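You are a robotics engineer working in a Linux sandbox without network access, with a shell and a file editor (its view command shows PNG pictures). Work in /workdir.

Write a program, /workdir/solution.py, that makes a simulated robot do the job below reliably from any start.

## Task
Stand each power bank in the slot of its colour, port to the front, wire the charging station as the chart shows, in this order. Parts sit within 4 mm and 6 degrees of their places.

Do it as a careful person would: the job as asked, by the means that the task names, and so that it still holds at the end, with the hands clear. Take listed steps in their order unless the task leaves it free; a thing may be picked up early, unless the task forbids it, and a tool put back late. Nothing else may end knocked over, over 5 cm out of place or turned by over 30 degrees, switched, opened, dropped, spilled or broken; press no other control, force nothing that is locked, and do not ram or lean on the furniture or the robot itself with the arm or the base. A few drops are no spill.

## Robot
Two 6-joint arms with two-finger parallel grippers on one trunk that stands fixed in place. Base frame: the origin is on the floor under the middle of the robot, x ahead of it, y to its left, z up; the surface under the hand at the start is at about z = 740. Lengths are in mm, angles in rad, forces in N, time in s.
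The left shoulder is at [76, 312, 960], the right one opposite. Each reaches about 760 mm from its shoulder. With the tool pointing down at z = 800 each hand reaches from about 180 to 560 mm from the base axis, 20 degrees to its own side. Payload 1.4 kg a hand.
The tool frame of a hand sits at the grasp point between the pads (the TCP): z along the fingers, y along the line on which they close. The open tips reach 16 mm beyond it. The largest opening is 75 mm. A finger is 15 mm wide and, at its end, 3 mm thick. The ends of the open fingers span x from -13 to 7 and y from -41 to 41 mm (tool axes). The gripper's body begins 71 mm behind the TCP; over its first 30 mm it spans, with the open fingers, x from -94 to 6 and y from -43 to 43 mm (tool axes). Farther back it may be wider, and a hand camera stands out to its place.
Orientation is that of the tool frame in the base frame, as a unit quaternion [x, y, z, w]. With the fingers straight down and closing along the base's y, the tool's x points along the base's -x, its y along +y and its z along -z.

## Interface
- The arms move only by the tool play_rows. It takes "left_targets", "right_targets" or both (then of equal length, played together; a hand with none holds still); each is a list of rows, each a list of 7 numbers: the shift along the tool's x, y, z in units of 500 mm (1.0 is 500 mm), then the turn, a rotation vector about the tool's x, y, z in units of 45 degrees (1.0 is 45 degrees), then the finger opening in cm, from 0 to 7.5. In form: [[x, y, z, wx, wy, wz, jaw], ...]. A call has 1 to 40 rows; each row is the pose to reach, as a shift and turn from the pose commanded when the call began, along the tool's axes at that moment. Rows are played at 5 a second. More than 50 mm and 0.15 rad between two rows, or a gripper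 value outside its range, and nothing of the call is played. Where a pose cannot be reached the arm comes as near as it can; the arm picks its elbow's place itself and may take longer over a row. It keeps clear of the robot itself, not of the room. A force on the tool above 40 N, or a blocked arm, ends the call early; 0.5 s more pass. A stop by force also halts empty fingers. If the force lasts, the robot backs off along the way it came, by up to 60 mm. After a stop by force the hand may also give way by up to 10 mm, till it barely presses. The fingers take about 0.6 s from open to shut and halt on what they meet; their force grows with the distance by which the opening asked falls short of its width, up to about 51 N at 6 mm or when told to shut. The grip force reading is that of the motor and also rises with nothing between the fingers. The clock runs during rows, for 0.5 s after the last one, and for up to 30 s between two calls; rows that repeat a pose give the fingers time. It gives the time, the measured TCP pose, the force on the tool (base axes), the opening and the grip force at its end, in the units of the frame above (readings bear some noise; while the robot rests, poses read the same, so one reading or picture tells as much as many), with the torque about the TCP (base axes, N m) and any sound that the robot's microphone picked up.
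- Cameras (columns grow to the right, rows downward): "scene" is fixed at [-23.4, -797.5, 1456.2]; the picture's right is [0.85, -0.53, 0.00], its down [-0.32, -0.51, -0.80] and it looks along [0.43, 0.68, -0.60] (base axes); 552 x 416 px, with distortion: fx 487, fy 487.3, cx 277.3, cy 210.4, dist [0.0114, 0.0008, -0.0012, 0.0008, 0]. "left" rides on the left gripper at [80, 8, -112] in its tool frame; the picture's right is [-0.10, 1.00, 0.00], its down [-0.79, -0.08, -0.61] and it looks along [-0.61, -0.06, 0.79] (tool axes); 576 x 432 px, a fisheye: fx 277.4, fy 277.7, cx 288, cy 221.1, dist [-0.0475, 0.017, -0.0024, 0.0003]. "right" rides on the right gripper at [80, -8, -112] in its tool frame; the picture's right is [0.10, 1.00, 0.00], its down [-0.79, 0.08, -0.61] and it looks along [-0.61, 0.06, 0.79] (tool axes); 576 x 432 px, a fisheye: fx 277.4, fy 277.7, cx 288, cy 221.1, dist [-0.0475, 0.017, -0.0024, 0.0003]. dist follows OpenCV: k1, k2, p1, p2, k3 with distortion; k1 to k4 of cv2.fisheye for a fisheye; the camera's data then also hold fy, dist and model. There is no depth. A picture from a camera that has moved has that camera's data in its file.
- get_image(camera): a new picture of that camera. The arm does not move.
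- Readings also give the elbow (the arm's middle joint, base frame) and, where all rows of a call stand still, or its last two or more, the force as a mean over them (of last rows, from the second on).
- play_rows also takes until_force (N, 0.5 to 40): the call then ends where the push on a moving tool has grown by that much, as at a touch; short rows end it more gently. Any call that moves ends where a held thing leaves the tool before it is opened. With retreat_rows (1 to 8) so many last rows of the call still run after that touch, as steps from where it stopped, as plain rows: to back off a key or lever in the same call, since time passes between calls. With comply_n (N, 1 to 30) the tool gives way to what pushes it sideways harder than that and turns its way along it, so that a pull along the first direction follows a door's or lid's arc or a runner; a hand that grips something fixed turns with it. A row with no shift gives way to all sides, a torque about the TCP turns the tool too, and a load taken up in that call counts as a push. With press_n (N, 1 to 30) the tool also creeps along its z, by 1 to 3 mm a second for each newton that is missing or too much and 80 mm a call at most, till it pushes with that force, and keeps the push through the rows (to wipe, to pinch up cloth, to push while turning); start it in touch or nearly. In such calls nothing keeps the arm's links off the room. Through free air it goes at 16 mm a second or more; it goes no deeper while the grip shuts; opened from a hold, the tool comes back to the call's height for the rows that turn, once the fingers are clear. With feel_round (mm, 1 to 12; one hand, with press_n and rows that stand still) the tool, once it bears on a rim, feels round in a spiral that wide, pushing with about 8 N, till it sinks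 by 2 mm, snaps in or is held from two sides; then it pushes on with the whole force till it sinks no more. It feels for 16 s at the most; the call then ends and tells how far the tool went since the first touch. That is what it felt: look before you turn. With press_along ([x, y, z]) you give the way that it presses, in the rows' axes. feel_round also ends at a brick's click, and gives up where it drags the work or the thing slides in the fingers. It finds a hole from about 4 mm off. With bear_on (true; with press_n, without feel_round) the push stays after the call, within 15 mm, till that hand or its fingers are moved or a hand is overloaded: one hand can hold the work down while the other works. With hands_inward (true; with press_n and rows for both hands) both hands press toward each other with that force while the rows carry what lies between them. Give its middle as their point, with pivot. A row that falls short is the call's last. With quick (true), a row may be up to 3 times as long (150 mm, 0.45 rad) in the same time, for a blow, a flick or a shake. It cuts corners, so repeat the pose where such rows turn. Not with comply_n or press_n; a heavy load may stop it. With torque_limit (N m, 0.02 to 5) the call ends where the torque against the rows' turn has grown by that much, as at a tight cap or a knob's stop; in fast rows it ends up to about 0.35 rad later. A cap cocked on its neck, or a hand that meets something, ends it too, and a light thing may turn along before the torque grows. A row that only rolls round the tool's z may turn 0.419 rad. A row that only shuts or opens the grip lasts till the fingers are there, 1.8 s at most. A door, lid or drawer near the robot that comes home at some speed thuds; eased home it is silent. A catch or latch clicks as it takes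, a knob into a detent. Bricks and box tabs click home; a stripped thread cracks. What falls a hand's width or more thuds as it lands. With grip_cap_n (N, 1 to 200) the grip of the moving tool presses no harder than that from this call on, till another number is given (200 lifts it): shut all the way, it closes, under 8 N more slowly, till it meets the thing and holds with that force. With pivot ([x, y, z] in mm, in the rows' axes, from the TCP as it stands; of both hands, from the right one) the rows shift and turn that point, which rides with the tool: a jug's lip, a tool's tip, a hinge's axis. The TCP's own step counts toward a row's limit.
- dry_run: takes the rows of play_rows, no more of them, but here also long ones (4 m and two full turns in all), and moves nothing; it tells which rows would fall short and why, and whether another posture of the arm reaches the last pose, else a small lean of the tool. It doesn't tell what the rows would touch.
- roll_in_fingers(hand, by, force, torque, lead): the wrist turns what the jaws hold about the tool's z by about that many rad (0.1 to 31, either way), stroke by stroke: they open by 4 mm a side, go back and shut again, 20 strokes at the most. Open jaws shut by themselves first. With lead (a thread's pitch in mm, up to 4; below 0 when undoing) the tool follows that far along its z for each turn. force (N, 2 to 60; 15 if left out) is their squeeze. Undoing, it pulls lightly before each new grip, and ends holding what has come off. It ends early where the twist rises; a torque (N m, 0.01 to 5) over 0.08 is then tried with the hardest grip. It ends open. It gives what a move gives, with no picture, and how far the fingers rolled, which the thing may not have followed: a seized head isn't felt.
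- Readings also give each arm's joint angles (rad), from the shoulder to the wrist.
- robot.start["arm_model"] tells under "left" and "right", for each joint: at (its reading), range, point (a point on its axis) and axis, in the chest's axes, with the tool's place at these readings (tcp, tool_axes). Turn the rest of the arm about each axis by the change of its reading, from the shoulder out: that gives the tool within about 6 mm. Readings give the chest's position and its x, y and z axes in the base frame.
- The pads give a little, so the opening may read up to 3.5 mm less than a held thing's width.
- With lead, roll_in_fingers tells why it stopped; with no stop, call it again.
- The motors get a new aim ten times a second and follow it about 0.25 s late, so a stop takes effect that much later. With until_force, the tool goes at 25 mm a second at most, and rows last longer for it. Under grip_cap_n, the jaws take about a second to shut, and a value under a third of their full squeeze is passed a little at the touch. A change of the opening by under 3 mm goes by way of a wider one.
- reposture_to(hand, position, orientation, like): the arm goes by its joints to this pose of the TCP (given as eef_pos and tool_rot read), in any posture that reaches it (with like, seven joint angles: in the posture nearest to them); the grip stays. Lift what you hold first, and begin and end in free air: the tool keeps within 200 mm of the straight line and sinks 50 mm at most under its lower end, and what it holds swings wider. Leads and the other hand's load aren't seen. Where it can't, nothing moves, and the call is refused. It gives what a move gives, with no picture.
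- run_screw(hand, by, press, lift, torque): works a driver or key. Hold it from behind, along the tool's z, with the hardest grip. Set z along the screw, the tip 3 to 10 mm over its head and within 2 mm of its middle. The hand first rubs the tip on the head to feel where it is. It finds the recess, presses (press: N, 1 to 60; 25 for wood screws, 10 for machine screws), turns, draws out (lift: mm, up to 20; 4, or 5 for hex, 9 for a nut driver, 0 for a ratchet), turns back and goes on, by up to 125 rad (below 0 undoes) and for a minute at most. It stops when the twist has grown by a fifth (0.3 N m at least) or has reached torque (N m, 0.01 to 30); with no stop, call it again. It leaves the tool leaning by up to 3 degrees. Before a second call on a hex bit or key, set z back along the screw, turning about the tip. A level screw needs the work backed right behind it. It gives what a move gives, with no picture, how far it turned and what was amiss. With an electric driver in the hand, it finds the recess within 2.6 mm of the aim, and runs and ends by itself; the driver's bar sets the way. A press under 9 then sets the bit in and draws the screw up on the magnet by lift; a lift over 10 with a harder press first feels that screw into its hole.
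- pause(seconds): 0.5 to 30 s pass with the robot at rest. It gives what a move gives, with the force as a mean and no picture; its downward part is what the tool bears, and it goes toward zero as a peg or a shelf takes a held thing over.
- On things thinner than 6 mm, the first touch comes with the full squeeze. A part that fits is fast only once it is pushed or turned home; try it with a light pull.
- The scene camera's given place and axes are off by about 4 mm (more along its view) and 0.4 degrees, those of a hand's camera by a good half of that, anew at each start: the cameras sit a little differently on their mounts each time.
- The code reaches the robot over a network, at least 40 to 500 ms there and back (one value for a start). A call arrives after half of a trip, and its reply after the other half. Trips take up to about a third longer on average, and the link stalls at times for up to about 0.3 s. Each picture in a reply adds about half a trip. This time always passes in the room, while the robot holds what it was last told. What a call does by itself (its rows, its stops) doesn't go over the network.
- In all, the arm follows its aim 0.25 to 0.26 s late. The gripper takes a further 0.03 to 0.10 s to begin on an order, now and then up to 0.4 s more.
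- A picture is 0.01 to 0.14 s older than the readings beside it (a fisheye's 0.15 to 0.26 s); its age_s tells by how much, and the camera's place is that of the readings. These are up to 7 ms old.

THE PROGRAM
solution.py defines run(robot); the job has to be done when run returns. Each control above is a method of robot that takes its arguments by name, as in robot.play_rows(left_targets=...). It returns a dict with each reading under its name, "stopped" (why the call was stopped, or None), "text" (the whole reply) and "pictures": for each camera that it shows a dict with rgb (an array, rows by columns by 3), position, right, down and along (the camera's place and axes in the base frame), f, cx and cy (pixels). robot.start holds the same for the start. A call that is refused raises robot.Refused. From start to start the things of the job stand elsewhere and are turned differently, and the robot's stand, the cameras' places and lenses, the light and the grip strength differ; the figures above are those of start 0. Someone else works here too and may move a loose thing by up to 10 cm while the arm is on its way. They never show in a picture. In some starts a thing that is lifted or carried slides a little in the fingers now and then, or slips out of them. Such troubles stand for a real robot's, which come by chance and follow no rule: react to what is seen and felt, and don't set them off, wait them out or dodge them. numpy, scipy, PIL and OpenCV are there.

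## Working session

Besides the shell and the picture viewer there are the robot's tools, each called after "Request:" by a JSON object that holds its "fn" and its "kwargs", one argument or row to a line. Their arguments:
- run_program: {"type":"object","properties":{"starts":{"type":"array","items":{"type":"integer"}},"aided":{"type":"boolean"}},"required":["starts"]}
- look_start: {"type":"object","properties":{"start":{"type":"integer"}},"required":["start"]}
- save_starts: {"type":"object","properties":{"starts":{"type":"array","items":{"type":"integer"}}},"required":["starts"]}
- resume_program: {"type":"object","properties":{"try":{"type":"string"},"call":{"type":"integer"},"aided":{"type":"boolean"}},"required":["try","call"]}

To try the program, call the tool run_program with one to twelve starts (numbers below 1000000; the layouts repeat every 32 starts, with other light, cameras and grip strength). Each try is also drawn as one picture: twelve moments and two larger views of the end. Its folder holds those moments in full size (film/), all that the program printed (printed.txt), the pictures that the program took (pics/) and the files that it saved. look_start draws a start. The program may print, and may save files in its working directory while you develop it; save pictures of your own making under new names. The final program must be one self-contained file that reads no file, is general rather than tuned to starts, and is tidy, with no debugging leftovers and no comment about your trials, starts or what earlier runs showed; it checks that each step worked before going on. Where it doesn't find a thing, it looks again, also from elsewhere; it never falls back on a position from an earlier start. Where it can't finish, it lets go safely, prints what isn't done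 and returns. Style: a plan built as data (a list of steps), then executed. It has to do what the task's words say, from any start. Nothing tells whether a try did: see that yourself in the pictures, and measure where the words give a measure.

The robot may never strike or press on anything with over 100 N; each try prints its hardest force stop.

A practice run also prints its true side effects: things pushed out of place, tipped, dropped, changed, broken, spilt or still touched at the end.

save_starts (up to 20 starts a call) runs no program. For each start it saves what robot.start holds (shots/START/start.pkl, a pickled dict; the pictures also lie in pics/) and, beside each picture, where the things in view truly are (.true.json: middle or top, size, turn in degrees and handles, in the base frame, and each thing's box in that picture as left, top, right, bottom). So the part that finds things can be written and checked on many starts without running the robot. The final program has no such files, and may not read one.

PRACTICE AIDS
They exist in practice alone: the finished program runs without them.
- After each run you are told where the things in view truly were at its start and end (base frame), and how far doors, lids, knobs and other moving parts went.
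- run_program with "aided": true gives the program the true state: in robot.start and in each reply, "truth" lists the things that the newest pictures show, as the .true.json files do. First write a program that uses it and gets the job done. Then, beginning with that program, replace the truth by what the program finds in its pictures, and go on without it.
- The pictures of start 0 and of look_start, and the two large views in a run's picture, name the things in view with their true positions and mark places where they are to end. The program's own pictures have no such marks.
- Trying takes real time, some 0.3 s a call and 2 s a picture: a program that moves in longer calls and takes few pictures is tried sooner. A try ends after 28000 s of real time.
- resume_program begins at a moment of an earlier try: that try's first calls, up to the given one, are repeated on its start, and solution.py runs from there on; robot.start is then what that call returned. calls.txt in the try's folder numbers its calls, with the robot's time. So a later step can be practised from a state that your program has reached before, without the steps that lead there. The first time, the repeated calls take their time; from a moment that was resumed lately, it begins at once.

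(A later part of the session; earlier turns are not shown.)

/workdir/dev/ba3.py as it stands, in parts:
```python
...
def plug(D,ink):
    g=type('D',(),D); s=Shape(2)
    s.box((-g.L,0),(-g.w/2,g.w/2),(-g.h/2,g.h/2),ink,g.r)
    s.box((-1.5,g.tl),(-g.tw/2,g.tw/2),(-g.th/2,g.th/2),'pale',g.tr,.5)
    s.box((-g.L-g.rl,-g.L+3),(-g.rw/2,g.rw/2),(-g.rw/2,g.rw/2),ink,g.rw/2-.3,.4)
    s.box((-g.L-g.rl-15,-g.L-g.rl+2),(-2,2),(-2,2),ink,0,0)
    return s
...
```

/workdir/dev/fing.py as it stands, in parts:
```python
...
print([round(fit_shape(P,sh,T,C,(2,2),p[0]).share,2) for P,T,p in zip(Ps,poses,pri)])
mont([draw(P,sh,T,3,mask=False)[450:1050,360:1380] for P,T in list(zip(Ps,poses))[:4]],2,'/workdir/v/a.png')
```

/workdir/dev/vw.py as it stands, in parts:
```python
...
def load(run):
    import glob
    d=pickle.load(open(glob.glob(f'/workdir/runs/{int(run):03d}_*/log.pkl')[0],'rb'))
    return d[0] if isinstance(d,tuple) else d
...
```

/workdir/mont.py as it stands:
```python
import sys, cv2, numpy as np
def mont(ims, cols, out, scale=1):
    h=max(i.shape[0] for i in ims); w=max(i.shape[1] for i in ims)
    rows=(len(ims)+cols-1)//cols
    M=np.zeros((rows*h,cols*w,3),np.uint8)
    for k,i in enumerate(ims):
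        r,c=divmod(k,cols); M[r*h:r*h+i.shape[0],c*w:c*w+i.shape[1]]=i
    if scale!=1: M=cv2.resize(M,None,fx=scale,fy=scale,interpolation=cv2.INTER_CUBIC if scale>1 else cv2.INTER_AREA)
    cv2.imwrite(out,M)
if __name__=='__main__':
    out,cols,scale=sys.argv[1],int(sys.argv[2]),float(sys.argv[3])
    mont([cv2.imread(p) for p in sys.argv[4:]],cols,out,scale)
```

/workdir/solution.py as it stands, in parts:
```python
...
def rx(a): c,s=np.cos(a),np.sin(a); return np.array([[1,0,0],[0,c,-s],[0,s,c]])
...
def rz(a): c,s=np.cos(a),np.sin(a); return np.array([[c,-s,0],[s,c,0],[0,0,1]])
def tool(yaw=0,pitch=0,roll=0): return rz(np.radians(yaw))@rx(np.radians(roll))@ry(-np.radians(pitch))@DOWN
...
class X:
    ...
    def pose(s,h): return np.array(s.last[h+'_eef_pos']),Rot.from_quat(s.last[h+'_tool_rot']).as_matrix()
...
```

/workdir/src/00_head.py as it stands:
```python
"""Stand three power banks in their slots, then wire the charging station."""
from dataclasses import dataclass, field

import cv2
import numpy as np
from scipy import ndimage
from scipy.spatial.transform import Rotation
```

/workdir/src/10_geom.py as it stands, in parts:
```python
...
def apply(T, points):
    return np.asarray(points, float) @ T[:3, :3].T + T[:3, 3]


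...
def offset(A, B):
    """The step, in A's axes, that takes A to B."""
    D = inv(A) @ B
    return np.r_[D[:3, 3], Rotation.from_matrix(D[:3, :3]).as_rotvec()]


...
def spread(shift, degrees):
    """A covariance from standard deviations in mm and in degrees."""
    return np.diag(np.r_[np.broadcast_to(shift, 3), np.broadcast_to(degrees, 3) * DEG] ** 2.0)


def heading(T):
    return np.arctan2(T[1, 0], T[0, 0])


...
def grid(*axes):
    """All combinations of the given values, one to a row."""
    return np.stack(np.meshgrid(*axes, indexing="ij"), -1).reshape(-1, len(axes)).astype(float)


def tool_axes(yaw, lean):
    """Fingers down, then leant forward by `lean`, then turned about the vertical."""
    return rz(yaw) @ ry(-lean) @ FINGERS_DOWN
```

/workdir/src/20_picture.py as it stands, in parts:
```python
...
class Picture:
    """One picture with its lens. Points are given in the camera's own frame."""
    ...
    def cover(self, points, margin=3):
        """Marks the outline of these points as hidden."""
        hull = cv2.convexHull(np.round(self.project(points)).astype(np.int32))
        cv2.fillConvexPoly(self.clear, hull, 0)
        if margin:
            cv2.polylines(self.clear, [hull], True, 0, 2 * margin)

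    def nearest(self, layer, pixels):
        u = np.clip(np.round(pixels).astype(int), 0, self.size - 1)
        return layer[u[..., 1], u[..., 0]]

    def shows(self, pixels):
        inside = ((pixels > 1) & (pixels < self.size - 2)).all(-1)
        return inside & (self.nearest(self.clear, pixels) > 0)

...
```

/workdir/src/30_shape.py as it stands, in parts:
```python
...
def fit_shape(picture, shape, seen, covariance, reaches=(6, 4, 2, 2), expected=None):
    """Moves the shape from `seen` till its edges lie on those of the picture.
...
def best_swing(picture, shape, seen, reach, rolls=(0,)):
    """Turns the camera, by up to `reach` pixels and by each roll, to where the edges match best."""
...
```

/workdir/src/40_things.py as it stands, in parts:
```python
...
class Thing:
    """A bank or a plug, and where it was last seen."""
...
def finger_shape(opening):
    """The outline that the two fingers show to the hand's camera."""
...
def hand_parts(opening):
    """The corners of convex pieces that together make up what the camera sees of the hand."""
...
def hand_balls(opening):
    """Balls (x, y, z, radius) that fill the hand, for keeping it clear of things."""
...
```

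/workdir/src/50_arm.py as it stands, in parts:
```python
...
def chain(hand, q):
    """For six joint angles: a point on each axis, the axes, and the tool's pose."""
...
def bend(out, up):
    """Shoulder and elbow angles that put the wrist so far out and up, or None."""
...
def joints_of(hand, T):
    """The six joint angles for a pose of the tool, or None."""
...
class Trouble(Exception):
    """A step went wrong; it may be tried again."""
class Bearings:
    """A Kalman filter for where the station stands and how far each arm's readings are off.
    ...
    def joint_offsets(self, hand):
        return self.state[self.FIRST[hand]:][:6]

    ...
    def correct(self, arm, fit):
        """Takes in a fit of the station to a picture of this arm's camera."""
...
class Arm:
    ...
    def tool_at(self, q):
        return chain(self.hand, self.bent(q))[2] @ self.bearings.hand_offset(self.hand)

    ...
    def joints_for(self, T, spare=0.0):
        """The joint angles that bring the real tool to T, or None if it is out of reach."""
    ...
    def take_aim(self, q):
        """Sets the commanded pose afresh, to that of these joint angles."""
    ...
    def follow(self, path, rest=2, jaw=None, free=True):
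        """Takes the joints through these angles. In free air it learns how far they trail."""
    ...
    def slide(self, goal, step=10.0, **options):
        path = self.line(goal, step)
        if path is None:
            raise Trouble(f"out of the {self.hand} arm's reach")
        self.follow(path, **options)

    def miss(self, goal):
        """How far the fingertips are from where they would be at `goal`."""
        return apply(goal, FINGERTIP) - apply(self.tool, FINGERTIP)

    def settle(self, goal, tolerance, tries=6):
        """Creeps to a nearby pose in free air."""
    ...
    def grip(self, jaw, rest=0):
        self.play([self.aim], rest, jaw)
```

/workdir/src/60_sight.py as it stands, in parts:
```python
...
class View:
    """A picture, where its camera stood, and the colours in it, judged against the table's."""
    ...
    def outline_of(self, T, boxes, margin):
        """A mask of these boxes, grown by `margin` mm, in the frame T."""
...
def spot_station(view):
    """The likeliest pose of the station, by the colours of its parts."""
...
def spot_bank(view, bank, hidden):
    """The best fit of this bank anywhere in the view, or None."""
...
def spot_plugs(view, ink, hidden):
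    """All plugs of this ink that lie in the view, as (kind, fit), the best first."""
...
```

```bash
cd /workdir; cat > src/70_ways.py <<'E'
# ---------------------------------------------------------------- keeping clear, and ways to grip

ROBOT_BODY = np.array([[(-200, -430, 500), (163, 430, 915)], [(-60, 230, 900), (125, 370, 1080)],
                       [(-60, -370, 900), (125, -230, 1080)]], float)
PLUG_LEAN = 33 * DEG


class Room:
    """Boxes that the hand keeps clear of: a list of (pose, boxes in that frame)."""

    def __init__(self, groups):
        self.groups = [(inv(T), boxes.mean(1), (boxes[:, 1] - boxes[:, 0]) / 2) for T, boxes in groups]

    def clearance(self, T, balls):
        points, least = apply(T, balls[:, :3]), np.inf
        for into, middles, halves in self.groups:
            beyond = np.abs(apply(into, points)[:, None] - middles) - halves
            distance = np.linalg.norm(np.maximum(beyond, 0), axis=2) + np.minimum(beyond.max(2), 0)
            least = min(least, (distance.min(1) - balls[:, 3]).min())
        return least


def over_table(T, balls):
    return (apply(T, balls[:, :3])[:, 2] - balls[:, 3]).min() - TABLE


def thing_balls(thing, T=np.eye(4)):
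    """Points on a thing, in the frame that its pose T is given in."""
    points = np.concatenate([grid(*[np.linspace(a, b, 2 + int((b - a) / 15)) for a, b in box.T])
                             for box in thing.shape.boxes[:2]])
    return np.c_[apply(T, points), np.zeros(len(points))]


def lifted(T, height):
    return pose((0, 0, height)) @ T


def raised(hand, q, height):
    """The same posture with the wrist higher, and drawn in as far as that needs."""
    wrist = chain(hand, q)[0]
    out, up = np.hypot(*(wrist[3] - wrist[1])[:2]), wrist[3, 2] - wrist[1, 2] + height
    angles = bend(np.clip(out, 250, np.sqrt(500 ** 2 - up ** 2)), up)
    return np.clip(np.r_[q[0], angles, q[1:4].sum() - sum(angles), q[4:]], LOWEST, HIGHEST)


def swing(postures):
    """Joint angles from one posture to the next, gentle at the end."""
    path = []
    for a, b in zip(postures, postures[1:]):
        count = int(max(np.linalg.norm((b - a) * LEVERS) / 40, np.abs(b - a).max() / 0.12)) + 1
        path.extend(np.linspace(a, b, count + 1)[1:])
    before = path[-2] if len(path) > 1 else postures[0]
    return path[:-1] + [before + (path[-1] - before) * part for part in (0.6, 0.9, 1.0)]


def viewpoint(target, yaw, lean, distance):
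    """A pose of the tool from which its camera has a free view of the target."""
    axes = tool_axes(yaw, lean)
    return pose(target - axes @ (EYE + distance * np.array([-0.3, 0, 0.954])), axes)


def upright(thing):
    """A frame on the thing with x along it and z as near to up as may be, and its size in that frame."""
    turns = [thing.pose @ pose(axes=rx(k * np.pi / 2)) for k in range(4)]
    k = int(np.argmax([T[2, 2] for T in turns]))
    T, size = turns[k], thing.size[[0, 2, 1]] if k % 2 else thing.size
    if T[2, 2] > np.cos(9 * DEG) and T[2, 3] - TABLE - size[2] / 2 < 4:
        T = pose((*T[:2, 3], TABLE + size[2] / 2), rz(heading(T)))
    return T, size


@dataclass
class Grip:
    """A way to take a thing: the tool's pose in the thing's upright frame, and the opening beforehand."""
    tool: np.ndarray
    opening: float
    cost: float
    true: bool          # whether the thing can go to its place in this grip


def plug_grips(size):
    grips = []
    for back, skew, lean, roll, gap in grid([0, 1], [0, -15, 15, -30, 30], [33, 28, 40, 20, 0, -20, -35, 46],
                                            [0, -8, 8, -15, 15, -22, 22], [14, 8]):
        axes = rx(roll * DEG) @ tool_axes((180 * back + skew) * DEG, lean * DEG)
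        opening = gap + size[1] + size[0] * abs(np.sin(skew * DEG)) * 0.7
        low = 6 * abs(np.sin(lean * DEG)) + (size[1] / 2 + 3) * abs(np.sin(roll * DEG))
        true = not (back or skew or roll) and 27 < lean < 41
        tip = np.array([0.0, 0.0, low - size[2] / 2])
        cost = abs(skew) / 8 + (roll / 10) ** 2 + abs(lean - 33) / (10 if true else 60) + (14 - gap) / 4
        grips.append(Grip(pose(tip - axes @ FINGERTIP, axes), opening, cost, true))
    return sorted(grips, key=lambda grip: grip.cost)


def bank_grips(size):
    grips = []
    for back, lean, along, gap in grid([0, 1], [15, 0, 30, -15, 42], [0, -15, 15, -30, 30], [24, 16, 10]):
        axes = tool_axes(back * np.pi, lean * DEG)
        tip = np.array([along, 0.0, size[2] / 2 - 20])
        cost = abs(lean - 15) / 20 + (along / 15) ** 2 + (24 - gap) / 8
        grips.append(Grip(pose(tip - axes @ FINGERTIP, axes), size[1] + gap, cost, not back))
    return sorted(grips, key=lambda grip: grip.cost)


E
cat > src/80_job.py <<'E'
# ---------------------------------------------------------------- looking and moving about

PARKED = {"left": np.array([30, -5, 95, 90, 0, 0]) * DEG, "right": np.array([-30, -5, 95, 90, 0, 0]) * DEG}


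class Workplace:
    """The two arms, the station, and what is known of the loose things."""

    def __init__(self, robot):
        self.robot, self.bearings = robot, Bearings()
        self.arms = {hand: Arm(robot, hand, self.bearings) for hand in SHOULDERS}
        self.banks = {ink: Thing("bank", ink) for ink in SLOTS}
        self.leads = {ink: [Thing("large", ink), Thing("small", ink)] for ink in LEAST_INK}
        self.leads["dark"] = [Thing("round", "dark"), Thing("round", "dark")]
        self.station_known = False
        self.active = None

    @property
    def station(self):
        return self.bearings.station

    def things(self):
        return list(self.banks.values()) + [plug for lead in self.leads.values() for plug in lead]

    def room(self, *ignored):
        groups = [(np.eye(4), ROBOT_BODY)]
        if self.station_known:
            groups.append((self.station, np.r_[STATION.boxes, CHART]))
        held = [arm.held for arm in self.arms.values()]
        groups += [(thing.pose, thing.shape.boxes[:3]) for thing in self.things()
                   if thing.pose is not None and thing not in ignored and thing not in held
                   and (thing.is_bank or thing.placed)]
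        return Room(groups)

    # ---- moving

    def balls(self, arm, opening=None):
        balls = hand_balls(arm.jaw if opening is None else opening)
        return balls if arm.held is None else np.r_[balls, thing_balls(arm.held, arm.hold)]

    def use(self, arm):
        """Gets the other arm out of the way."""
        other, self.active = self.active, arm
        if other not in (None, arm):
            self.move(other, PARKED[other.hand])

    def move(self, arm, q, jaw=None, rest=3):
        """Takes the arm through free air to these joint angles, by the lowest way that is clear."""
        room, balls, start = self.room(), self.balls(arm, max(arm.jaw, jaw or 0)), arm.joints

        def gap(posture):
            T = arm.tool_at(posture)
            return min(room.clearance(T, balls), over_table(T, balls))

        ends = [(apply(arm.tool_at(end), FINGERTIP), gap(end) - 3) for end in (start, q)]

        def shortfall(posture):
            tip = apply(arm.tool_at(posture), FINGERTIP)
            wanted = min(30, *[least + 0.15 * np.linalg.norm(tip - place) for place, least in ends])
            return wanted - gap(posture)

        ways = [[start, q]] + [[start, raised(arm.hand, start, a), raised(arm.hand, q, b), q]
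                               for a, b in ((40, 40), (90, 90), (90, 20), (20, 90), (160, 160), (240, 240))]
        best, least = None, np.inf
        for way in ways:
            path = swing(way)
            worst = max(shortfall(posture) for posture in path)
            if worst < least:
                best, least = path, worst
            if worst <= 0:
                break
        if least > 20:
            raise Trouble(f"no clear way for the {arm.hand} arm")
        arm.follow(best, rest, jaw)

    def go(self, arm, T, **options):
        q = arm.joints_for(T)
        if q is None:
            raise Trouble(f"out of the {arm.hand} arm's reach")
        self.use(arm)
        self.move(arm, q, **options)

    # ---- looking

    def look(self, arm):
        """Takes a picture, and takes fresh bearings from the station if it shows."""
        picture = Picture(self.robot.get_image(camera=arm.hand)["pictures"][arm.hand])
        if arm.mount is None:
            self.find_fingers(arm, picture)
        for part in hand_parts(arm.opening):
            picture.cover(apply(inv(arm.mount), part), 1)
        view = View(picture, arm.camera)
        if not self.station_known:
            station = spot_station(view)
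            self.bearings.state[[0, 1, 3]] = *station[:2, 3], heading(station)
        view.station = self.sight_station(arm, view)
        view.camera = arm.camera
        return view

    def find_fingers(self, arm, picture):
        """Finds how the camera really sits on the hand."""
        given, shape = inv(picture.camera) @ arm.read_pose, finger_shape(arm.opening)
        fit = fit_shape(picture, shape, best_swing(picture, shape, given, 12), spread(2.5, 0.3),
                        (6, 4, 3, 2, 2), given)
        if fit.share < 0.7:
            raise Trouble(f"the {arm.hand} fingers don't show well")
        arm.mount = inv(fit.pose)

    def sight_station(self, arm, view):
        hidden = np.zeros(view.picture.clear.shape, bool)
        for thing in self.things():
            T = arm.tool @ arm.hold if thing is arm.held else thing.pose
            if T is not None and (thing.is_bank or thing.placed or thing is arm.held):
                hidden |= view.outline_of(T, thing.shape.boxes, 2)
        picture = view.picture.without(hidden)
        expected, doubt = inv(arm.camera) @ self.station, self.bearings.doubt(arm)
        unsure = np.sqrt(np.trace(doubt[:3, :3])) > 6
        for rough in (True,) if unsure else (False, True):
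            seen = best_swing(picture, STATION, expected, 35 if unsure else 15, (-4, -2, 0, 2, 4)) \
                if rough else expected
            fit = fit_shape(picture, STATION, seen, 9 * doubt + spread(2, 0.5),
                            (10, 8, 6, 4, 3, 2, 2) if unsure else (6, 4, 2, 2), expected)
            if fit.share > 0.55 and fit.found > (90 if unsure else 40):
                self.bearings.correct(arm, fit)
                self.station_known = True
                return True
        return False

    def hidden(self, view, wanted):
        """Where the station, or a thing other than those wanted, is in the picture."""
        hidden = view.outline_of(self.station, np.r_[STATION.boxes, CHART], 2)
        for thing in self.things():
            if thing.pose is not None and thing not in wanted and (thing.is_bank or thing.placed):
                hidden |= view.outline_of(thing.pose, thing.shape.boxes[:3], 2)
        return hidden

    def spot(self, view, thing):
        """Looks for a loose thing in the view and notes where it is."""
        if thing.is_bank:
            fit = spot_bank(view, thing, self.hidden(view, [thing]))
        else:
            fits = [fit for kind, fit in spot_plugs(view, thing.ink, self.hidden(view, [thing]))
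                    if kind == thing.kind]
            if thing.pose is not None:
                fits.sort(key=lambda fit: np.linalg.norm(fit.pose[:3, 3] - thing.pose[:3, 3]) > 20)
            fit = fits[0] if fits else None
        if fit is not None:
            thing.pose = fit.pose
        return fit is not None


E
python3 - <<'E'
p='/workdir/src/20_picture.py'; s=open(p).read()
s=s.replace('''    def nearest(self''','''    def without(self, hidden):
        """The same picture with more of it hidden."""
        other = copy.copy(self)
        other.clear = self.clear * ~hidden
        return other

    def nearest(self''')
open(p,'w').write(s)
p='/workdir/src/00_head.py'; s=open(p).read()
s=s.replace("from dataclasses","import copy\nfrom dataclasses"); open(p,'w').write(s)
E
cat > build.sh <<'E'
#!/bin/bash
# build.sh            -> final solution.py
# build.sh dev [x.py] -> with recorder (and an experiment that replaces run)
cd /workdir
if [ "$1" = dev ]; then shift; cat src/*.py "$@" dev/rec.py > solution.py; else cat src/*.py > solution.py; fi
python3 -m py_compile solution.py && rm -rf __pycache__
E
chmod +x build.sh
cat > dev/rec.py <<'E'


# ======== DEV recorder
import pickle as _pk, time as _tm, traceback as _tb, os as _os
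np.set_printoptions(precision=2,suppress=True,linewidth=170)
class _Rec:
    def __init__(s,robot):
        s._r=robot; s.start=robot.start; s.Refused=robot.Refused; s.n=0; s.f=open('rec.pkl','wb'); s._w(('start',{},robot.start))
    def _w(s,x):
        n,k,r=x
        if isinstance(r,dict) and r.get('pictures'):
            r=dict(r); r['pictures']={c:{**p,'rgb':cv2.imencode('.png',np.asarray(p['rgb']))[1]} for c,p in r['pictures'].items()}
        _pk.dump((n,k,r),s.f); s.f.flush()
    def __getattr__(s,name):
        def call(**k):
            s.n+=1
            try: r=getattr(s._r,name)(**k)
            except s.Refused as e:
                s._w((name,k,'refused: '+str(e))); print('REFUSED',name,e); raise
            s._w((name,k,r))
            if r.get('stopped'): print('STOPPED',s.n,r['stopped'])
            if 'short' in r.get('text','') and name!='dry_run': print('SHORT',s.n,r['text'][:300])
            return r
        return call
_run=run
def run(robot):
    t=_tm.process_time()
    try: _run(_Rec(robot))
    except Exception: print(_tb.format_exc())
    print('cpu',round(_tm.process_time()-t))
E
cat > dev/x1.py <<'E'
def show(T): return f'{T[:3,3].round(1)} h{heading(T)/DEG:.1f} p{-np.arcsin(T[2,0])/DEG:.1f} r{np.arctan2(T[2,1],T[2,2])/DEG:.1f}'
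def survey(w):
    for hand,s in(('right',-1),('left',1)):
        arm=w.arms[hand]; arm.take_aim(joints_of(hand,pose((300,s*400,1020),tool_axes(0,0))))
    for hand,s in(('right',-1),('left',1)):
        arm=w.arms[hand]
        for tg,yaw,lean,d in(((30,s*40),-s*15,25,350),((20,s*150),-s*60,25,330),((20,s*230),s*10,10,320)):
            W=w.station if w.station_known else pose((480,20,TABLE))
            w.go(arm,viewpoint(apply(W,[*tg,0]),yaw*DEG,lean*DEG,d)); v=w.look(arm)
            print(hand,v.station,show(w.station),w.bearings.joint_offsets(hand)/DEG,np.sqrt(np.diag(w.bearings.doubt(arm)))*[1,1,1,57,57,57],'trail',(arm.aim-arm.joints)/DEG)
            for t in w.things():
                if w.spot(v,t): print('   ',t,show(t.pose))
def run(robot):
    w=Workplace(robot); survey(w)
    arm=w.arms['left']; plug=w.leads['red'][0]
    if plug.pose is None:
        w.go(arm,viewpoint(np.array([340,250,740.]),-60*DEG,10*DEG,300)); w.spot(w.look(arm),plug)
    F,size=upright(plug); g=plug_grips(size)[0]
    w.go(arm,lifted(F@g.tool,45),jaw=g.opening); print('miss',arm.miss(lifted(F@g.tool,45)))
    v=w.look(arm); print(v.station,w.spot(v,plug),show(plug.pose)); F,size=upright(plug); G=F@g.tool
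    op=arm.play
    def play(*a,**k):
        op(*a,**k); print('   ',robot.n,'miss',arm.miss(G),'trail',(arm.aim-arm.joints)/DEG,'F',arm.reply['left_contact_force'],arm.opening,arm.reply['left_grip_force'])
    arm.play=play
    arm.slide(lifted(G,12),8); arm.settle(lifted(G,12),1)
    v=w.look(arm); print(v.station,w.spot(v,plug),show(plug.pose)); F,size=upright(plug); G=F@g.tool
    arm.slide(lifted(G,-2),4,free=False); w.look(arm)
    arm.grip(0,2); w.look(arm); arm.held=plug; arm.hold=inv(arm.tool)@F
    def inhand(v):
        f=v.fit(plug.shape,arm.tool@arm.hold,spread((3,.5,2),(1,4,1)),(5,3,2,2)); print('inhand',round(f.share,2),round(f.found),offset(arm.tool@arm.hold,f.pose)*[1,1,1,57,57,57]); return inv(arm.tool)@f.pose
    arm.slide(lifted(G,50),10); inhand(w.look(arm)); robot.get_image(camera='scene')
    port=lambda d:w.station@pose((-13-8-d,76,32))
    G=port(50)@inv(arm.hold); w.go(arm,G); v=w.look(arm); print(v.station); arm.hold=inhand(v)
    for d in(20,8,3):
        G=port(d)@inv(arm.hold); arm.slide(G,5); arm.settle(G,.4); v=w.look(arm); print(d,v.station,'err',offset(port(d),arm.tool@arm.hold)*[1,1,1,57,57,57]); inhand(v)
    for d in(1,-1,-3,-5,-7,-9,-12):
        G=port(d)@inv(arm.hold); arm.slide(G,2,free=False); print(d,'err',offset(port(0),arm.tool@arm.hold)*[1,1,1,57,57,57],arm.reply['text'][-100:] if 'sound' in arm.reply['text'] else '')
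    w.look(arm); robot.get_image(camera='scene'); print(arm.reply['text'])
E
./build.sh dev dev/x1.py
```

```text
(no output)
```

Request:
{"fn": "run_program", "kwargs": {
  "starts": [0]
}}

```text
start 0: the program ran to its end; ended at 105 s after 62 calls; force stops 0; side effects: station red lead a is still touched; picture: runs/009_start0/film.png
truly, at the start (base frame, mm): power bank middle [499.0, 347.0, 768.0], turned -74.0 degrees; power bank middle [460.0, 429.0, 768.0], turned 89.0 degrees; power bank middle [503.0, 289.0, 768.0], turned -94.0 degrees; red lead middle [358.0, 272.0, 742.0]; large plug middle [298.0, 192.0, 744.0], turned 155.0 degrees; small plug middle [334.0, 176.0, 744.0], turned 155.0 degrees; green lead middle [248.0, -351.0, 742.0]; large plug middle [303.0, -268.0, 744.0], turned -22.0 degrees; small plug middle [266.0, -254.0, 744.0], turned -22.0 degrees; blue lead middle [591.0, 350.0, 742.0]; large plug middle [610.0, 252.0, 744.0], turned -157.0 degrees; yellow lead middle [488.0, -461.0, 742.0]; large plug middle [516.0, -366.0, 744.0], turned -5.0 degrees; small plug middle [476.0, -364.0, 744.0], turned -5.0 degrees; black lead middle [606.0, -523.0, 742.0]; round plug middle [586.0, -426.0, 745.0], turned 23.0 degrees
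truly, at the end (base frame, mm): power bank middle [499.0, 347.0, 768.0], turned -74.0 degrees; power bank middle [460.0, 429.0, 768.0], turned 89.0 degrees; power bank middle [503.0, 289.0, 768.0], turned -94.0 degrees; red lead middle [324.0, 44.0, 751.0]; large plug middle [440.0, 36.0, 773.0], turned -90.0 degrees; small plug middle [361.0, 145.0, 744.0], turned -43.0 degrees; green lead middle [248.0, -351.0, 742.0]; large plug middle [303.0, -268.0, 744.0], turned -22.0 degrees; small plug middle [266.0, -254.0, 744.0], turned -22.0 degrees; blue lead middle [591.0, 350.0, 742.0]; large plug middle [610.0, 252.0, 744.0], turned -157.0 degrees; small plug middle [647.0, 269.0, 744.0], turned -157.0 degrees; yellow lead middle [488.0, -461.0, 742.0]; large plug middle [516.0, -366.0, 744.0], turned -5.0 degrees; small plug middle [476.0, -364.0, 744.0], turned -5.0 degrees; black lead middle [606.0, -523.0, 742.0]
 -1.03  1.07  0.8 ] F [1.8, -3.2, -0.8] 14.8 50.4
    49 miss [0.61 0.1  0.9 ] trail [-0.15 -1.73  0.54  0.98  1.3   0.82] F [0.9, -0.8, -1.8] 14.8 50.8
    50 miss [ 0.68 -0.02  0.76] trail [-0.16 -1.72 -0.96  1.18  1.44  0.71] F [-0.2, -0.3, -2.5] 14.8 50.8
    51 miss [ 0.36 -0.27  0.48] trail [-0.22 -1.69 -1.13  1.33  1.62  0.76] F [0.7, 1.1, -2.8] 14.8 51.5
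    52 miss [-1.42  0.22 -1.34] trail [-0.12  1.19 -0.9   1.28  1.11  0.75] F [-3.0, 4.2, 1.2] 14.8 50.7
3 True err [ 1.79  0.63  1.41  0.25 -0.45  0.25]
inhand 0.82 12 [ 0.38  0.09 -0.39 -0.05  1.   -0.03]
    54 miss [ 0.11 -1.12 -1.47] trail [ 0.56  1.77 -1.25  1.27 -1.47  0.49] F [-2.6, 2.5, 1.0] 14.8 51.0
1 err [-1.12  1.11  1.47  0.   -0.28  0.35] 
    55 miss [ 0.76 -1.43  0.66] trail [ 0.37  1.52 -1.23  1.28 -0.86 -0.54] F [-4.5, 3.7, 1.4] 14.8 51.1
-1 err [ 0.23  1.43 -0.65 -0.08  0.23 -0.05] 
    56 miss [ 1.78 -0.4  -0.01] trail [ 0.4   1.59 -1.12  0.99  1.24 -0.57] F [-3.2, 2.2, 1.0] 14.8 50.7
-3 err [ 1.22  0.38  0.02 -0.01  0.26 -0.09] 
    57 miss [ 2.79 -1.35  0.36] trail [ 0.57  1.59 -1.11  0.47  1.22 -0.61] F [-5.4, 3.7, 1.3] 14.8 51.4
-5 err [ 2.2   1.33 -0.35  0.21  0.5  -0.06] 
    58 miss [ 4.24 -1.26  0.33] trail [ 0.74  1.77 -1.44 -1.6   1.26 -0.75] F [-5.6, 2.2, 2.2] 14.8 51.1
-7 err [ 2.75  1.22 -0.33  0.26  0.46 -0.09] 
    59 miss [ 4.87 -1.15  0.78] trail [ 0.88  1.69 -1.41 -1.67  1.13 -0.6 ] F [-7.6, 3.1, 2.7] 14.8 50.5
-9 err [ 4.12  1.1  -0.78  0.59  0.46 -0.39] 
    60 miss [ 8.11 -0.67  0.5 ] trail [ 1.13  1.84 -1.37 -2.43 -1.19 -0.6 ] F [-8.8, 4.0, 4.6] 14.8 51.1
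-12 err [ 3.88  0.59 -0.49  0.82  0.95 -0.57] 
time: 103.8
left_eef_pos: [435.4, 31.1, 787.7]
left_tool_rot: [-0.026, 0.96, 0.001, 0.28]
left_contact_force: [-8.8, 4.0, 4.6]
left_mean force: [-7.81, 4.67, 3.93]
left_wrist_torque: [-0.03, -0.14, 0.08]
left_opening: 14.8
left_grip_force: 51.1
left_joint angles: [0.695, 0.672, 0.0, 1.768, 0.257, 1.936, 0.667]
left_elbow: [201.9, 182.1, 1167.0]
right_eef_pos: [244.2, -395.5, 1034.4]
right_tool_rot: [0.244, 0.97, 0.001, 0.008]
right_contact_force: [0.7, -0.2, 0.2]
right_mean force: [0.98, 0.01, 0.13]
right_wrist_torque: [-0.06, -0.02, -0.01]
right_opening: 75.1
right_grip_force: 0.1
right_joint angles: [-0.485, -0.073, 0.0, 1.676, 1.522, 1.564, 0.009]
right_elbow: [60.9, -300.0, 1223.4]
left joints allow a turn about the tool's z of: [2.793, -1.396]
chest position: [-0.0, 0.0, 959.9]
chest axes: [[1.0, 0.0, 0.0001], [0.0, 1.0, 0.0], [-0.0001, 0.0, 1.0]]
cpu 6
```

```bash
cd /workdir; head -120 runs/009_start0/printed.txt; ls runs/009_start0/pics | grep png | tr '\n' ' '
```

```text
solution.py:953: RuntimeWarning: invalid value encountered in sqrt
  angles = bend(np.clip(out, 250, np.sqrt(500 ** 2 - up ** 2)), up)
right True [456.  -38.6 740. ] h0.1 p-0.0 r0.0 [ 0.27 -0.45 -0.13  0.42 -0.59  0.35] [0.41 0.21 0.39 0.1  0.3  0.1 ] trail [ 0.54  1.5   0.59 -1.14 -0.96 -0.87]
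    green bank [456.4 431.3 767.9] h1.9 p0.2 r-0.1
    blue bank [498.9 291.  768.8] h-3.3 p-0.2 r-0.3
    red large plug [294.6 195.  743.8] h-116.1 p-1.9 r0.1
    red small plug [329.8 175.7 744.9] h-114.7 p-2.5 r0.4
    blue small plug [645.5 270.6 745.2] h-77.5 p-3.5 r-0.1
    black round plug [ 583.3 -424.3  746.3] h115.3 p-1.4 r-0.4
    black round plug [ 583.3 -424.3  746.3] h115.3 p-1.4 r-0.4
right True [452.8 -39.6 740. ] h0.4 p-0.0 r0.0 [ 0.21 -0.89  0.14  0.8   0.05  0.63] [0.78 0.63 1.01 0.21 0.44 0.17] trail [-0.73 -1.96  1.09  0.93  1.21  1.13]
    blue bank [524.4 251.2 767.3] h75.8 p0.1 r0.1
    red large plug [290.9 185.9 744.2] h-107.3 p-2.1 r0.3
    red small plug [327.1 166.7 745.7] h-107.8 p-2.5 r0.2
    green large plug [ 298.5 -269.1  744.3] h67.6 p-0.4 r-0.1
    green small plug [ 261.6 -254.4  743.9] h69.6 p2.3 r-0.1
    blue large plug [601.2 254.1 745. ] h-111.3 p-2.8 r0.2
    yellow large plug [ 512.4 -364.6  743.2] h84.3 p0.9 r0.4
right True [452.2 -39.6 739.9] h0.4 p-0.0 r0.0 [ 0.05 -0.94  0.04  0.74  0.23  0.45] [0.37 0.32 0.52 0.13 0.26 0.09] trail [ 0.52  1.49 -1.4   0.95 -0.76 -1.01]
    blue small plug [637.1 268.9 744.6] h-77.6 p-3.7 r-0.3
    yellow large plug [ 511.8 -365.6  744.3] h87.2 p-1.2 r0.2
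    yellow small plug [ 471.3 -363.   744.7] h87.1 p-1.7 r0.1
    black round plug [ 547.  -442.7  744.3] h113.0 p-0.4 r-0.4
    black round plug [ 547.  -442.7  744.3] h113.0 p-0.4 r-0.4
SHORT 9 time: 21.4
left_eef_pos: [300.0, 401.9, 1019.8]
left_tool_rot: [0.005, 1.0, 0.009, 0.007]
left_contact_force: [-3.5, -2.0, -2.5]
left_wrist_torque: [0.05, -0.09, -0.04]
left_opening: 75.1
left_grip_force: 0.0
left_joint angles: [-0.337, 0.105, 0.0, 1.555, 1.463, 1.583, -0.347]
left_elbow: [105.1, 31
left True [453.9 -42.2 740. ] h0.2 p-0.0 r0.0 [-0.7  -0.88  0.42 -0.28 -0.13 -1.81] [0.45 0.22 0.41 0.12 0.34 0.11] trail [-0.63  1.27  0.44 -1.45  1.18  0.71]
    red bank [493.  345.5 767.9] h16.5 p-0.1 r0.0
    blue bank [496.4 287.3 768.4] h-3.3 p-0.1 r-0.3
    green large plug [ 298.7 -269.9  743.2] h66.1 p0.3 r0.1
    green small plug [ 261.3 -254.7  743.5] h66.6 p0.2 r0.0
    blue small plug [643.3 267.3 744.6] h-70.4 p-2.0 r-0.1
left True [454.6 -42.2 739.9] h-0.1 p-0.0 r0.0 [-0.1  -0.87 -0.02  0.08 -1.28 -2.33] [0.58 0.52 0.77 0.17 0.42 0.13] trail [ 0.51 -1.91  1.11  1.3  -1.22 -0.74]
    blue bank [504.9 285.7 767.2] h176.3 p-0.1 r0.6
    red large plug [294.3 190.6 744.4] h-115.2 p0.2 r0.1
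    red small plug [330.1 173.7 745. ] h-115.1 p0.7 r-0.4
    green large plug [ 297.2 -269.3  744.9] h70.1 p-2.3 r0.2
    green small plug [ 259.8 -255.6  744.8] h69.2 p-2.6 r0.0
    blue small plug [643.4 263.9 744.1] h-65.7 p1.3 r-0.2
    black round plug [ 606.3 -301.1  745.4] h85.3 p-6.6 r0.2
    black round plug [ 606.3 -301.1  745.4] h85.3 p-6.6 r0.2
left True [455.8 -42.5 739.9] h-0.4 p-0.0 r0.0 [ 0.13 -0.9  -0.2  -0.03 -1.52 -2.69] [0.42 0.22 0.63 0.16 0.25 0.1 ] trail [-0.52  1.46 -1.37  1.22  1.37  0.67]
    red bank [498.9 344.3 768.2] h15.4 p-0.1 r-0.3
    green bank [460.8 427.2 767.8] h-0.7 p-0.1 r-0.1
    blue bank [502.5 286.6 767.9] h-4.2 p-0.2 r-0.2
    red large plug [338.4 183.2 745. ] h-115.0 p-0.9 r90.1
    blue large plug [610.9 248.3 744. ] h-65.6 p1.4 r-0.2
    blue small plug [646.8 263.4 745.3] h-70.2 p-2.0 r-0.4
    black round plug [ 610.5 -297.   745.3] h85.0 p-5.6 r0.2
    black round plug [ 610.5 -297.   745.3] h85.0 p-5.6 r0.2
miss [ 0.85 -0.72  1.62]
True True [294.1 189.4 743.1] h-115.1 p-1.2 r0.1
    18 miss [  1.55   0.99 -13.22] trail [-0.24 -1.35  0.62 -1.42 -1.19  0.72] F [3.7, 1.3, -2.5] 22.9 0.1
    19 miss [  0.37   0.64 -11.81] trail [ 0.59  1.17 -1.11 -1.3  -1.27  0.24] F [-2.9, 1.1, 1.3] 22.9 0.0
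True True [295.4 188.7 743.6] h-115.8 p-0.6 r-0.1
    21 miss [ 2.17 -0.49 -4.19] trail [ 0.07  2.03 -0.51 -3.7  -0.76 -1.23] F [-4.5, 1.2, 10.4] 22.5 0.1
    23 miss [-0.98  0.81 -3.66] trail [-0.07  1.99 -0.53 -2.88 -0.38 -0.66] F [-3.0, 1.6, 7.6] 14.8 51.1
    25 miss [ -2.44  -0.09 -51.45] trail [-0.49 -1.53 -0.9   1.19  1.03 -0.59] F [-0.7, 0.1, -2.3] 14.8 50.7
inhand 0.74 11 [-0.49  0.18 -0.47  0.01 -2.63 -0.13]
    28 miss [ 2.47  2.93 -1.42] trail [ 0.07  1.47  0.75 -1.55  1.07  0.55] F [0.7, 0.1, 2.3] 14.8 51.0
True
inhand 0.84 12 [-0.42  0.34 -0.86  0.06 -0.94 -0.22]
    30 miss [ 0.59  0.83 -0.1 ] trail [ 0.51  1.48 -1.19  1.48 -1.07 -0.52] F [-3.6, 3.1, 1.3] 14.8 51.3
    31 miss [1.02 0.41 0.97] trail [ 0.58  1.26 -0.87  1.04  1.14  0.61] F [-4.0, 3.9, 0.6] 14.8 51.1
    32 miss [ 0.51 -0.47  0.73] trail [ 0.63 -1.63  1.03 -1.86  1.03  0.61] F [1.6, -2.0, -1.1] 14.8 51.2
    33 miss [ 0.35 -0.67  0.95] trail [ 0.67 -1.84  1.27 -2.21 -1.14  0.49] F [2.1, -3.3, -1.0] 14.8 50.5
    34 miss [ 1.09 -1.55  2.97] trail [ 0.66 -1.92  0.46 -1.22 -1.22  0.61] F [3.1, -3.7, -2.6] 14.8 51.5
    35 miss [ 2.82 -0.68  2.19] trail [ 0.03 -1.84 -1.54  1.53 -1.21  0.55] F [-0.8, 0.6, -3.0] 14.8 51.0
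    36 miss [-1.08  1.1  -1.53] trail [ 0.44  1.2  -1.28  1.42 -1.28  0.47] F [-2.9, 2.5, 0.3] 14.8 51.1
20 True err [ 0.53 -3.18  2.32 -0.28 -0.29 -0.33]
inhand 0.86 13 [ 0.29  0.07 -0.31 -0.09  0.45 -0.01]
    38 miss [ 1.37  1.93 -0.07] trail [ 0.71  1.41 -1.28  1.58 -1.09 -0.6 ] F [-4.6, 2.6, 0.3] 14.8 50.5
    39 miss [-0.82 -0.06 -0.81] trail [ 0.62  1.34 -0.84  1.09  0.95 -0.61] F [-3.8, 2.5, 1.4] 14.8 50.6
    40 miss [-1.07 -0.18 -0.74] trail [-0.2  -1.65  1.1  -1.81  1.04 -0.59] F [1.3, -1.9, -0.9] 14.8 50.8
    41 miss [ 1.04 -0.62  2.13] trail [-0.13 -1.74  0.62 -1.22  0.92 -0.6 ] F [2.1, -3.6, -0.3] 14.8 50.9
    42 miss [ 0.56 -3.02  2.01] trail [ 0.22 -1.81 -1.15  1.1  -0.97 -0.46] F [-0.3, -0.4, -3.1] 14.8 51.1
    43 miss [-1.04  0.31 -0.54] trail [-0.17 -1.91 -0.78  0.86 -0.92 -0.54] F [-1.9, -0.2, -2.0] 14.8 51.1
    44 miss [-1.08  0.57 -0.83] trail [-0.24 -1.9   0.74 -1.12  0.95 -0.49] F [2.0, -1.9, -1.5] 14.8 51.2
8 True err [ 1.52  0.24  1.16 -0.09 -0.17  0.04]
inhand 0.77 11 [ 0.27  0.08 -0.06 -0.08 -0.74 -0.02]
    46 miss [ 0.35  1.19 -1.32] trail [ 0.59  1.5  -0.86  0.87 -1.35 -0.98] F [-4.5, 3.2, -0.2] 14.8 51.1
    47 miss [0.78 0.67 0.57] trail [ 0.68  1.42  0.67 -1.08 -1.22 -0.72] F [-1.8, 0.5, 1.3] 14.8 51.3
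    48 miss [-0.08 -0.62  0.95] trail [ 0.54 -1.7   0.69 -1.03  1.07  0.8 ] F [1.8, -3.2, -0.8] 14.8 50.4
    49 miss [0.61 0.1  0.9 ] trail [-0.15 -1.73  0.54  0.98  1.3   0.82] F [0.9, -0.8, -1.8] 14.8 50.8
    50 miss [ 0.68 -0.02  0.76] trail [-0.16 -1.72 -0.96  1.18  1.44  0.71] F [-0.2, -0.3, -2.5] 14.8 50.8
    51 miss [ 0.36 -0.27  0.48] trail [-0.22 -1.69 -1.13  1.33  1.62  0.76] F [0.7, 1.1, -2.8] 14.8 51.5
    52 miss [-1.42  0.22 -1.34] trail [-0.12  1.19 -0.9   1.28  1.11  0.75] F [-3.0, 4.2, 1.2] 14.8 50.7
3 True err [ 1.79  0.63  1.41  0.25 -0.45  0.25]
inhand 0.82 12 [ 0.38  0.09 -0.39 -0.05  1.   -0.03]
    54 miss [ 0.11 -1.12 -1.47] trail [ 0.56  1.77 -1.25  1.27 -1.47  0.49] F [-2.6, 2.5, 1.0] 14.8 51.0
1 err [-1.12  1.11  1.47  0.   -0.28  0.35] 
    55 miss [ 0.76 -1.43  0.66] trail [ 0.37  1.52 -1.23  1.28 -0.86 -0.54] F [-4.5, 3.7, 1.4] 14.8 51.1
-1 err [ 0.23  1.43 -0.65 -0.08  0.23 -0.05] 
    56 miss [ 1.78 -0.4  -0.01] trail [ 0.4   1.59 -1.12  0.99  1.24 -0.57] F [-3.2, 2.2, 1.0] 14.8 50.7
-3 err [ 1.22  0.38  0.02 -0.01  0.26 -0.09] 
    57 miss [ 2.79 -1.35  0.36] trail [ 0.57  1.59 -1.11  0.47  1.22 -0.61] F [-5.4, 3.7, 1.3] 14.8 51.4
-5 err [ 2.2   1.33 -0.35  0.21  0.5  -0.06] 
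    58 miss [ 4.24 -1.26  0.33] trail [ 0.74  1.77 -1.44 -1.6   1.26 -0.75] F [-5.6, 2.2, 2.2] 14.8 51.1
-7 err [ 2.75  1.22 -0.33  0.26  0.46 -0.09] 
    59 miss [ 4.87 -1.15  0.78] trail [ 0.88  1.69 -1.41 -1.67  1.13 -0.6 ] F [-7.6, 3.1, 2.7] 14.8 50.5
-9 err [ 4.12  1.1  -0.78  0.59  0.46 -0.39] 
    60 miss [ 8.11 -0.67  0.5 ] trail [ 1.13  1.84 -1.37 -2.43 -1.19 -0.6 ] F [-8.8, 4.0, 4.6] 14.8 51.1
-12 err [ 3.88  0.59 -0.49  0.82  0.95 -0.57] 
time: 103.8
left_eef_pos: [435.4, 31.1, 787.7]
left_tool_rot: [-0.026, 0.96, 0.001, 0.28]
left_contact_force: [-8.8, 4.0, 4.6]
left_mean force: [-7.81, 4.67, 3.93]
left_wrist_torque: [-0.03, -0.14, 0.08]
left_opening: 14.8
left_grip_force: 51.1
left_joint angles: [0.695, 0.672, 0.0, 1.768, 0.257, 1.936, 0.667]
left_elbow: [201.9, 182.1, 1167.0]
000_left.png 000_right.png 000_scene.png 005_right.png 008_right.png 011_right.png 015_left.png 017_left.png 021_left.png 024_left.png 027_left.png 030_left.png 032_left.png 034_left.png 035_scene.png 038_left.png 048_left.png 057_left.png 067_left.png 077_left.png 078_scene.png 
```

View /workdir/runs/009_start0/film.png

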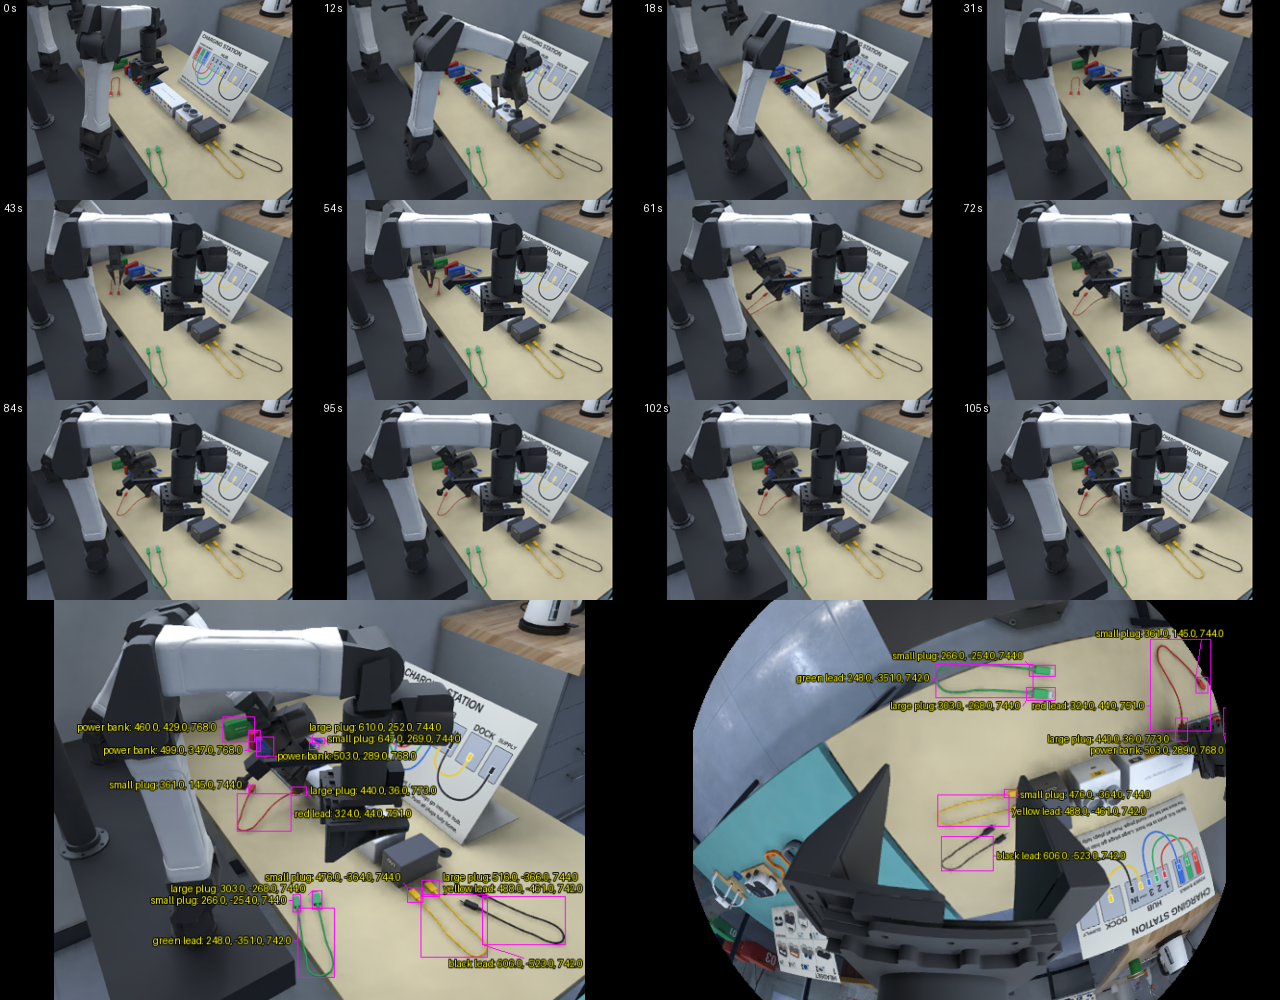

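```bash
cd /workdir; cat > dev/pv.py <<'E'
# pv.py RUNDIR-prefix out cols zoom x0 y0 x1 y1 n n n...   (n = picture index in rec.pkl by call number)
import sys,glob,pickle,cv2,numpy as np
sys.path.insert(0,'/workdir')
from mont import mont
def rdir(a):
    a=str(a).split('_'); return glob.glob(f'/workdir/runs/{int(a[0]):03d}_start'+(a[1] if len(a)>1 else '*'))[0]
def recs(a):
    f=open(rdir(a)+'/rec.pkl','rb'); out=[]
    while True:
        try: out.append(pickle.load(f))
        except Exception: return out
def dec(r):
    if isinstance(r,dict) and r.get('pictures'):
        r=dict(r); r['pictures']={c:{**p,'rgb':cv2.imdecode(p['rgb'],1)} for c,p in r['pictures'].items()}
    return r
if __name__=='__main__':
    R=recs(sys.argv[1]); cols=int(sys.argv[2]); k=float(sys.argv[3]); x0,y0,x1,y1=map(int,sys.argv[4].split(',')) if ',' in sys.argv[4] else (0,0,576,432); ims=[]
    idx=[]
    for a in sys.argv[5:]:
        if '-' in a: lo,hi=map(int,a.split('-')); idx+=[i for i in range(lo,min(hi+1,len(R))) if R[i][0]=='get_image']
        else: idx.append(int(a))
    for i in idx:
        for c,p in dec(R[i][2])['pictures'].items():
            im=p['rgb'][...,::-1]; im=im[y0:y1,x0:x1]; im=cv2.resize(im if c=='scene' else im[::-1,::-1],None,fx=k,fy=k,interpolation=cv2.INTER_CUBIC if k>=1 else cv2.INTER_AREA)
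            cv2.putText(im,f'{i} {c[0]}',(2,15),0,.5,(0,255,255)); ims.append(im)
    mont(ims,cols,'/workdir/v/a.png')
E
python3 dev/pv.py 9 3 2.5 170,90,420,280 17 20 22 24 26 29 37 53 61; python3 - <<'E'
import sys; sys.path.insert(0,'/workdir/dev')
from pv import *
R=recs(9); print(R[9][2]['text'][-900:])
E
```

```text
, 1019.8]
left_tool_rot: [0.005, 1.0, 0.009, 0.007]
left_contact_force: [-3.5, -2.0, -2.5]
left_wrist_torque: [0.05, -0.09, -0.04]
left_opening: 75.1
left_grip_force: 0.0
left_joint angles: [-0.337, 0.105, 0.0, 1.555, 1.463, 1.583, -0.347]
left_elbow: [105.1, 316.2, 1223.0]
right_eef_pos: [248.6, -396.4, 1035.5]
right_tool_rot: [0.245, 0.969, -0.004, 0.014]
right_contact_force: [3.4, -0.6, 2.2]
right_wrist_torque: [-0.05, -0.04, -0.04]
right_opening: 75.1
right_grip_force: 0.0
right_joint angles: [-0.475, -0.068, 0.0, 1.665, 1.515, 1.571, 0.019]
right_elbow: [62.0, -300.9, 1223.0]
right hand out of reach, approached as far as the arm can: row 11 (row 11: joint 4 at its end (1 is at the shoulder); short by 12.0 mm and 0.017 rad)
right joints allow a turn about the tool's z of: [1.047, -1.047]
chest position: [0.1, 0.0, 959.9]
chest axes: [[1.0, 0.0, 0.0], [0.0, 1.0, 0.0], [0.0, 0.0, 1.0]]
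```

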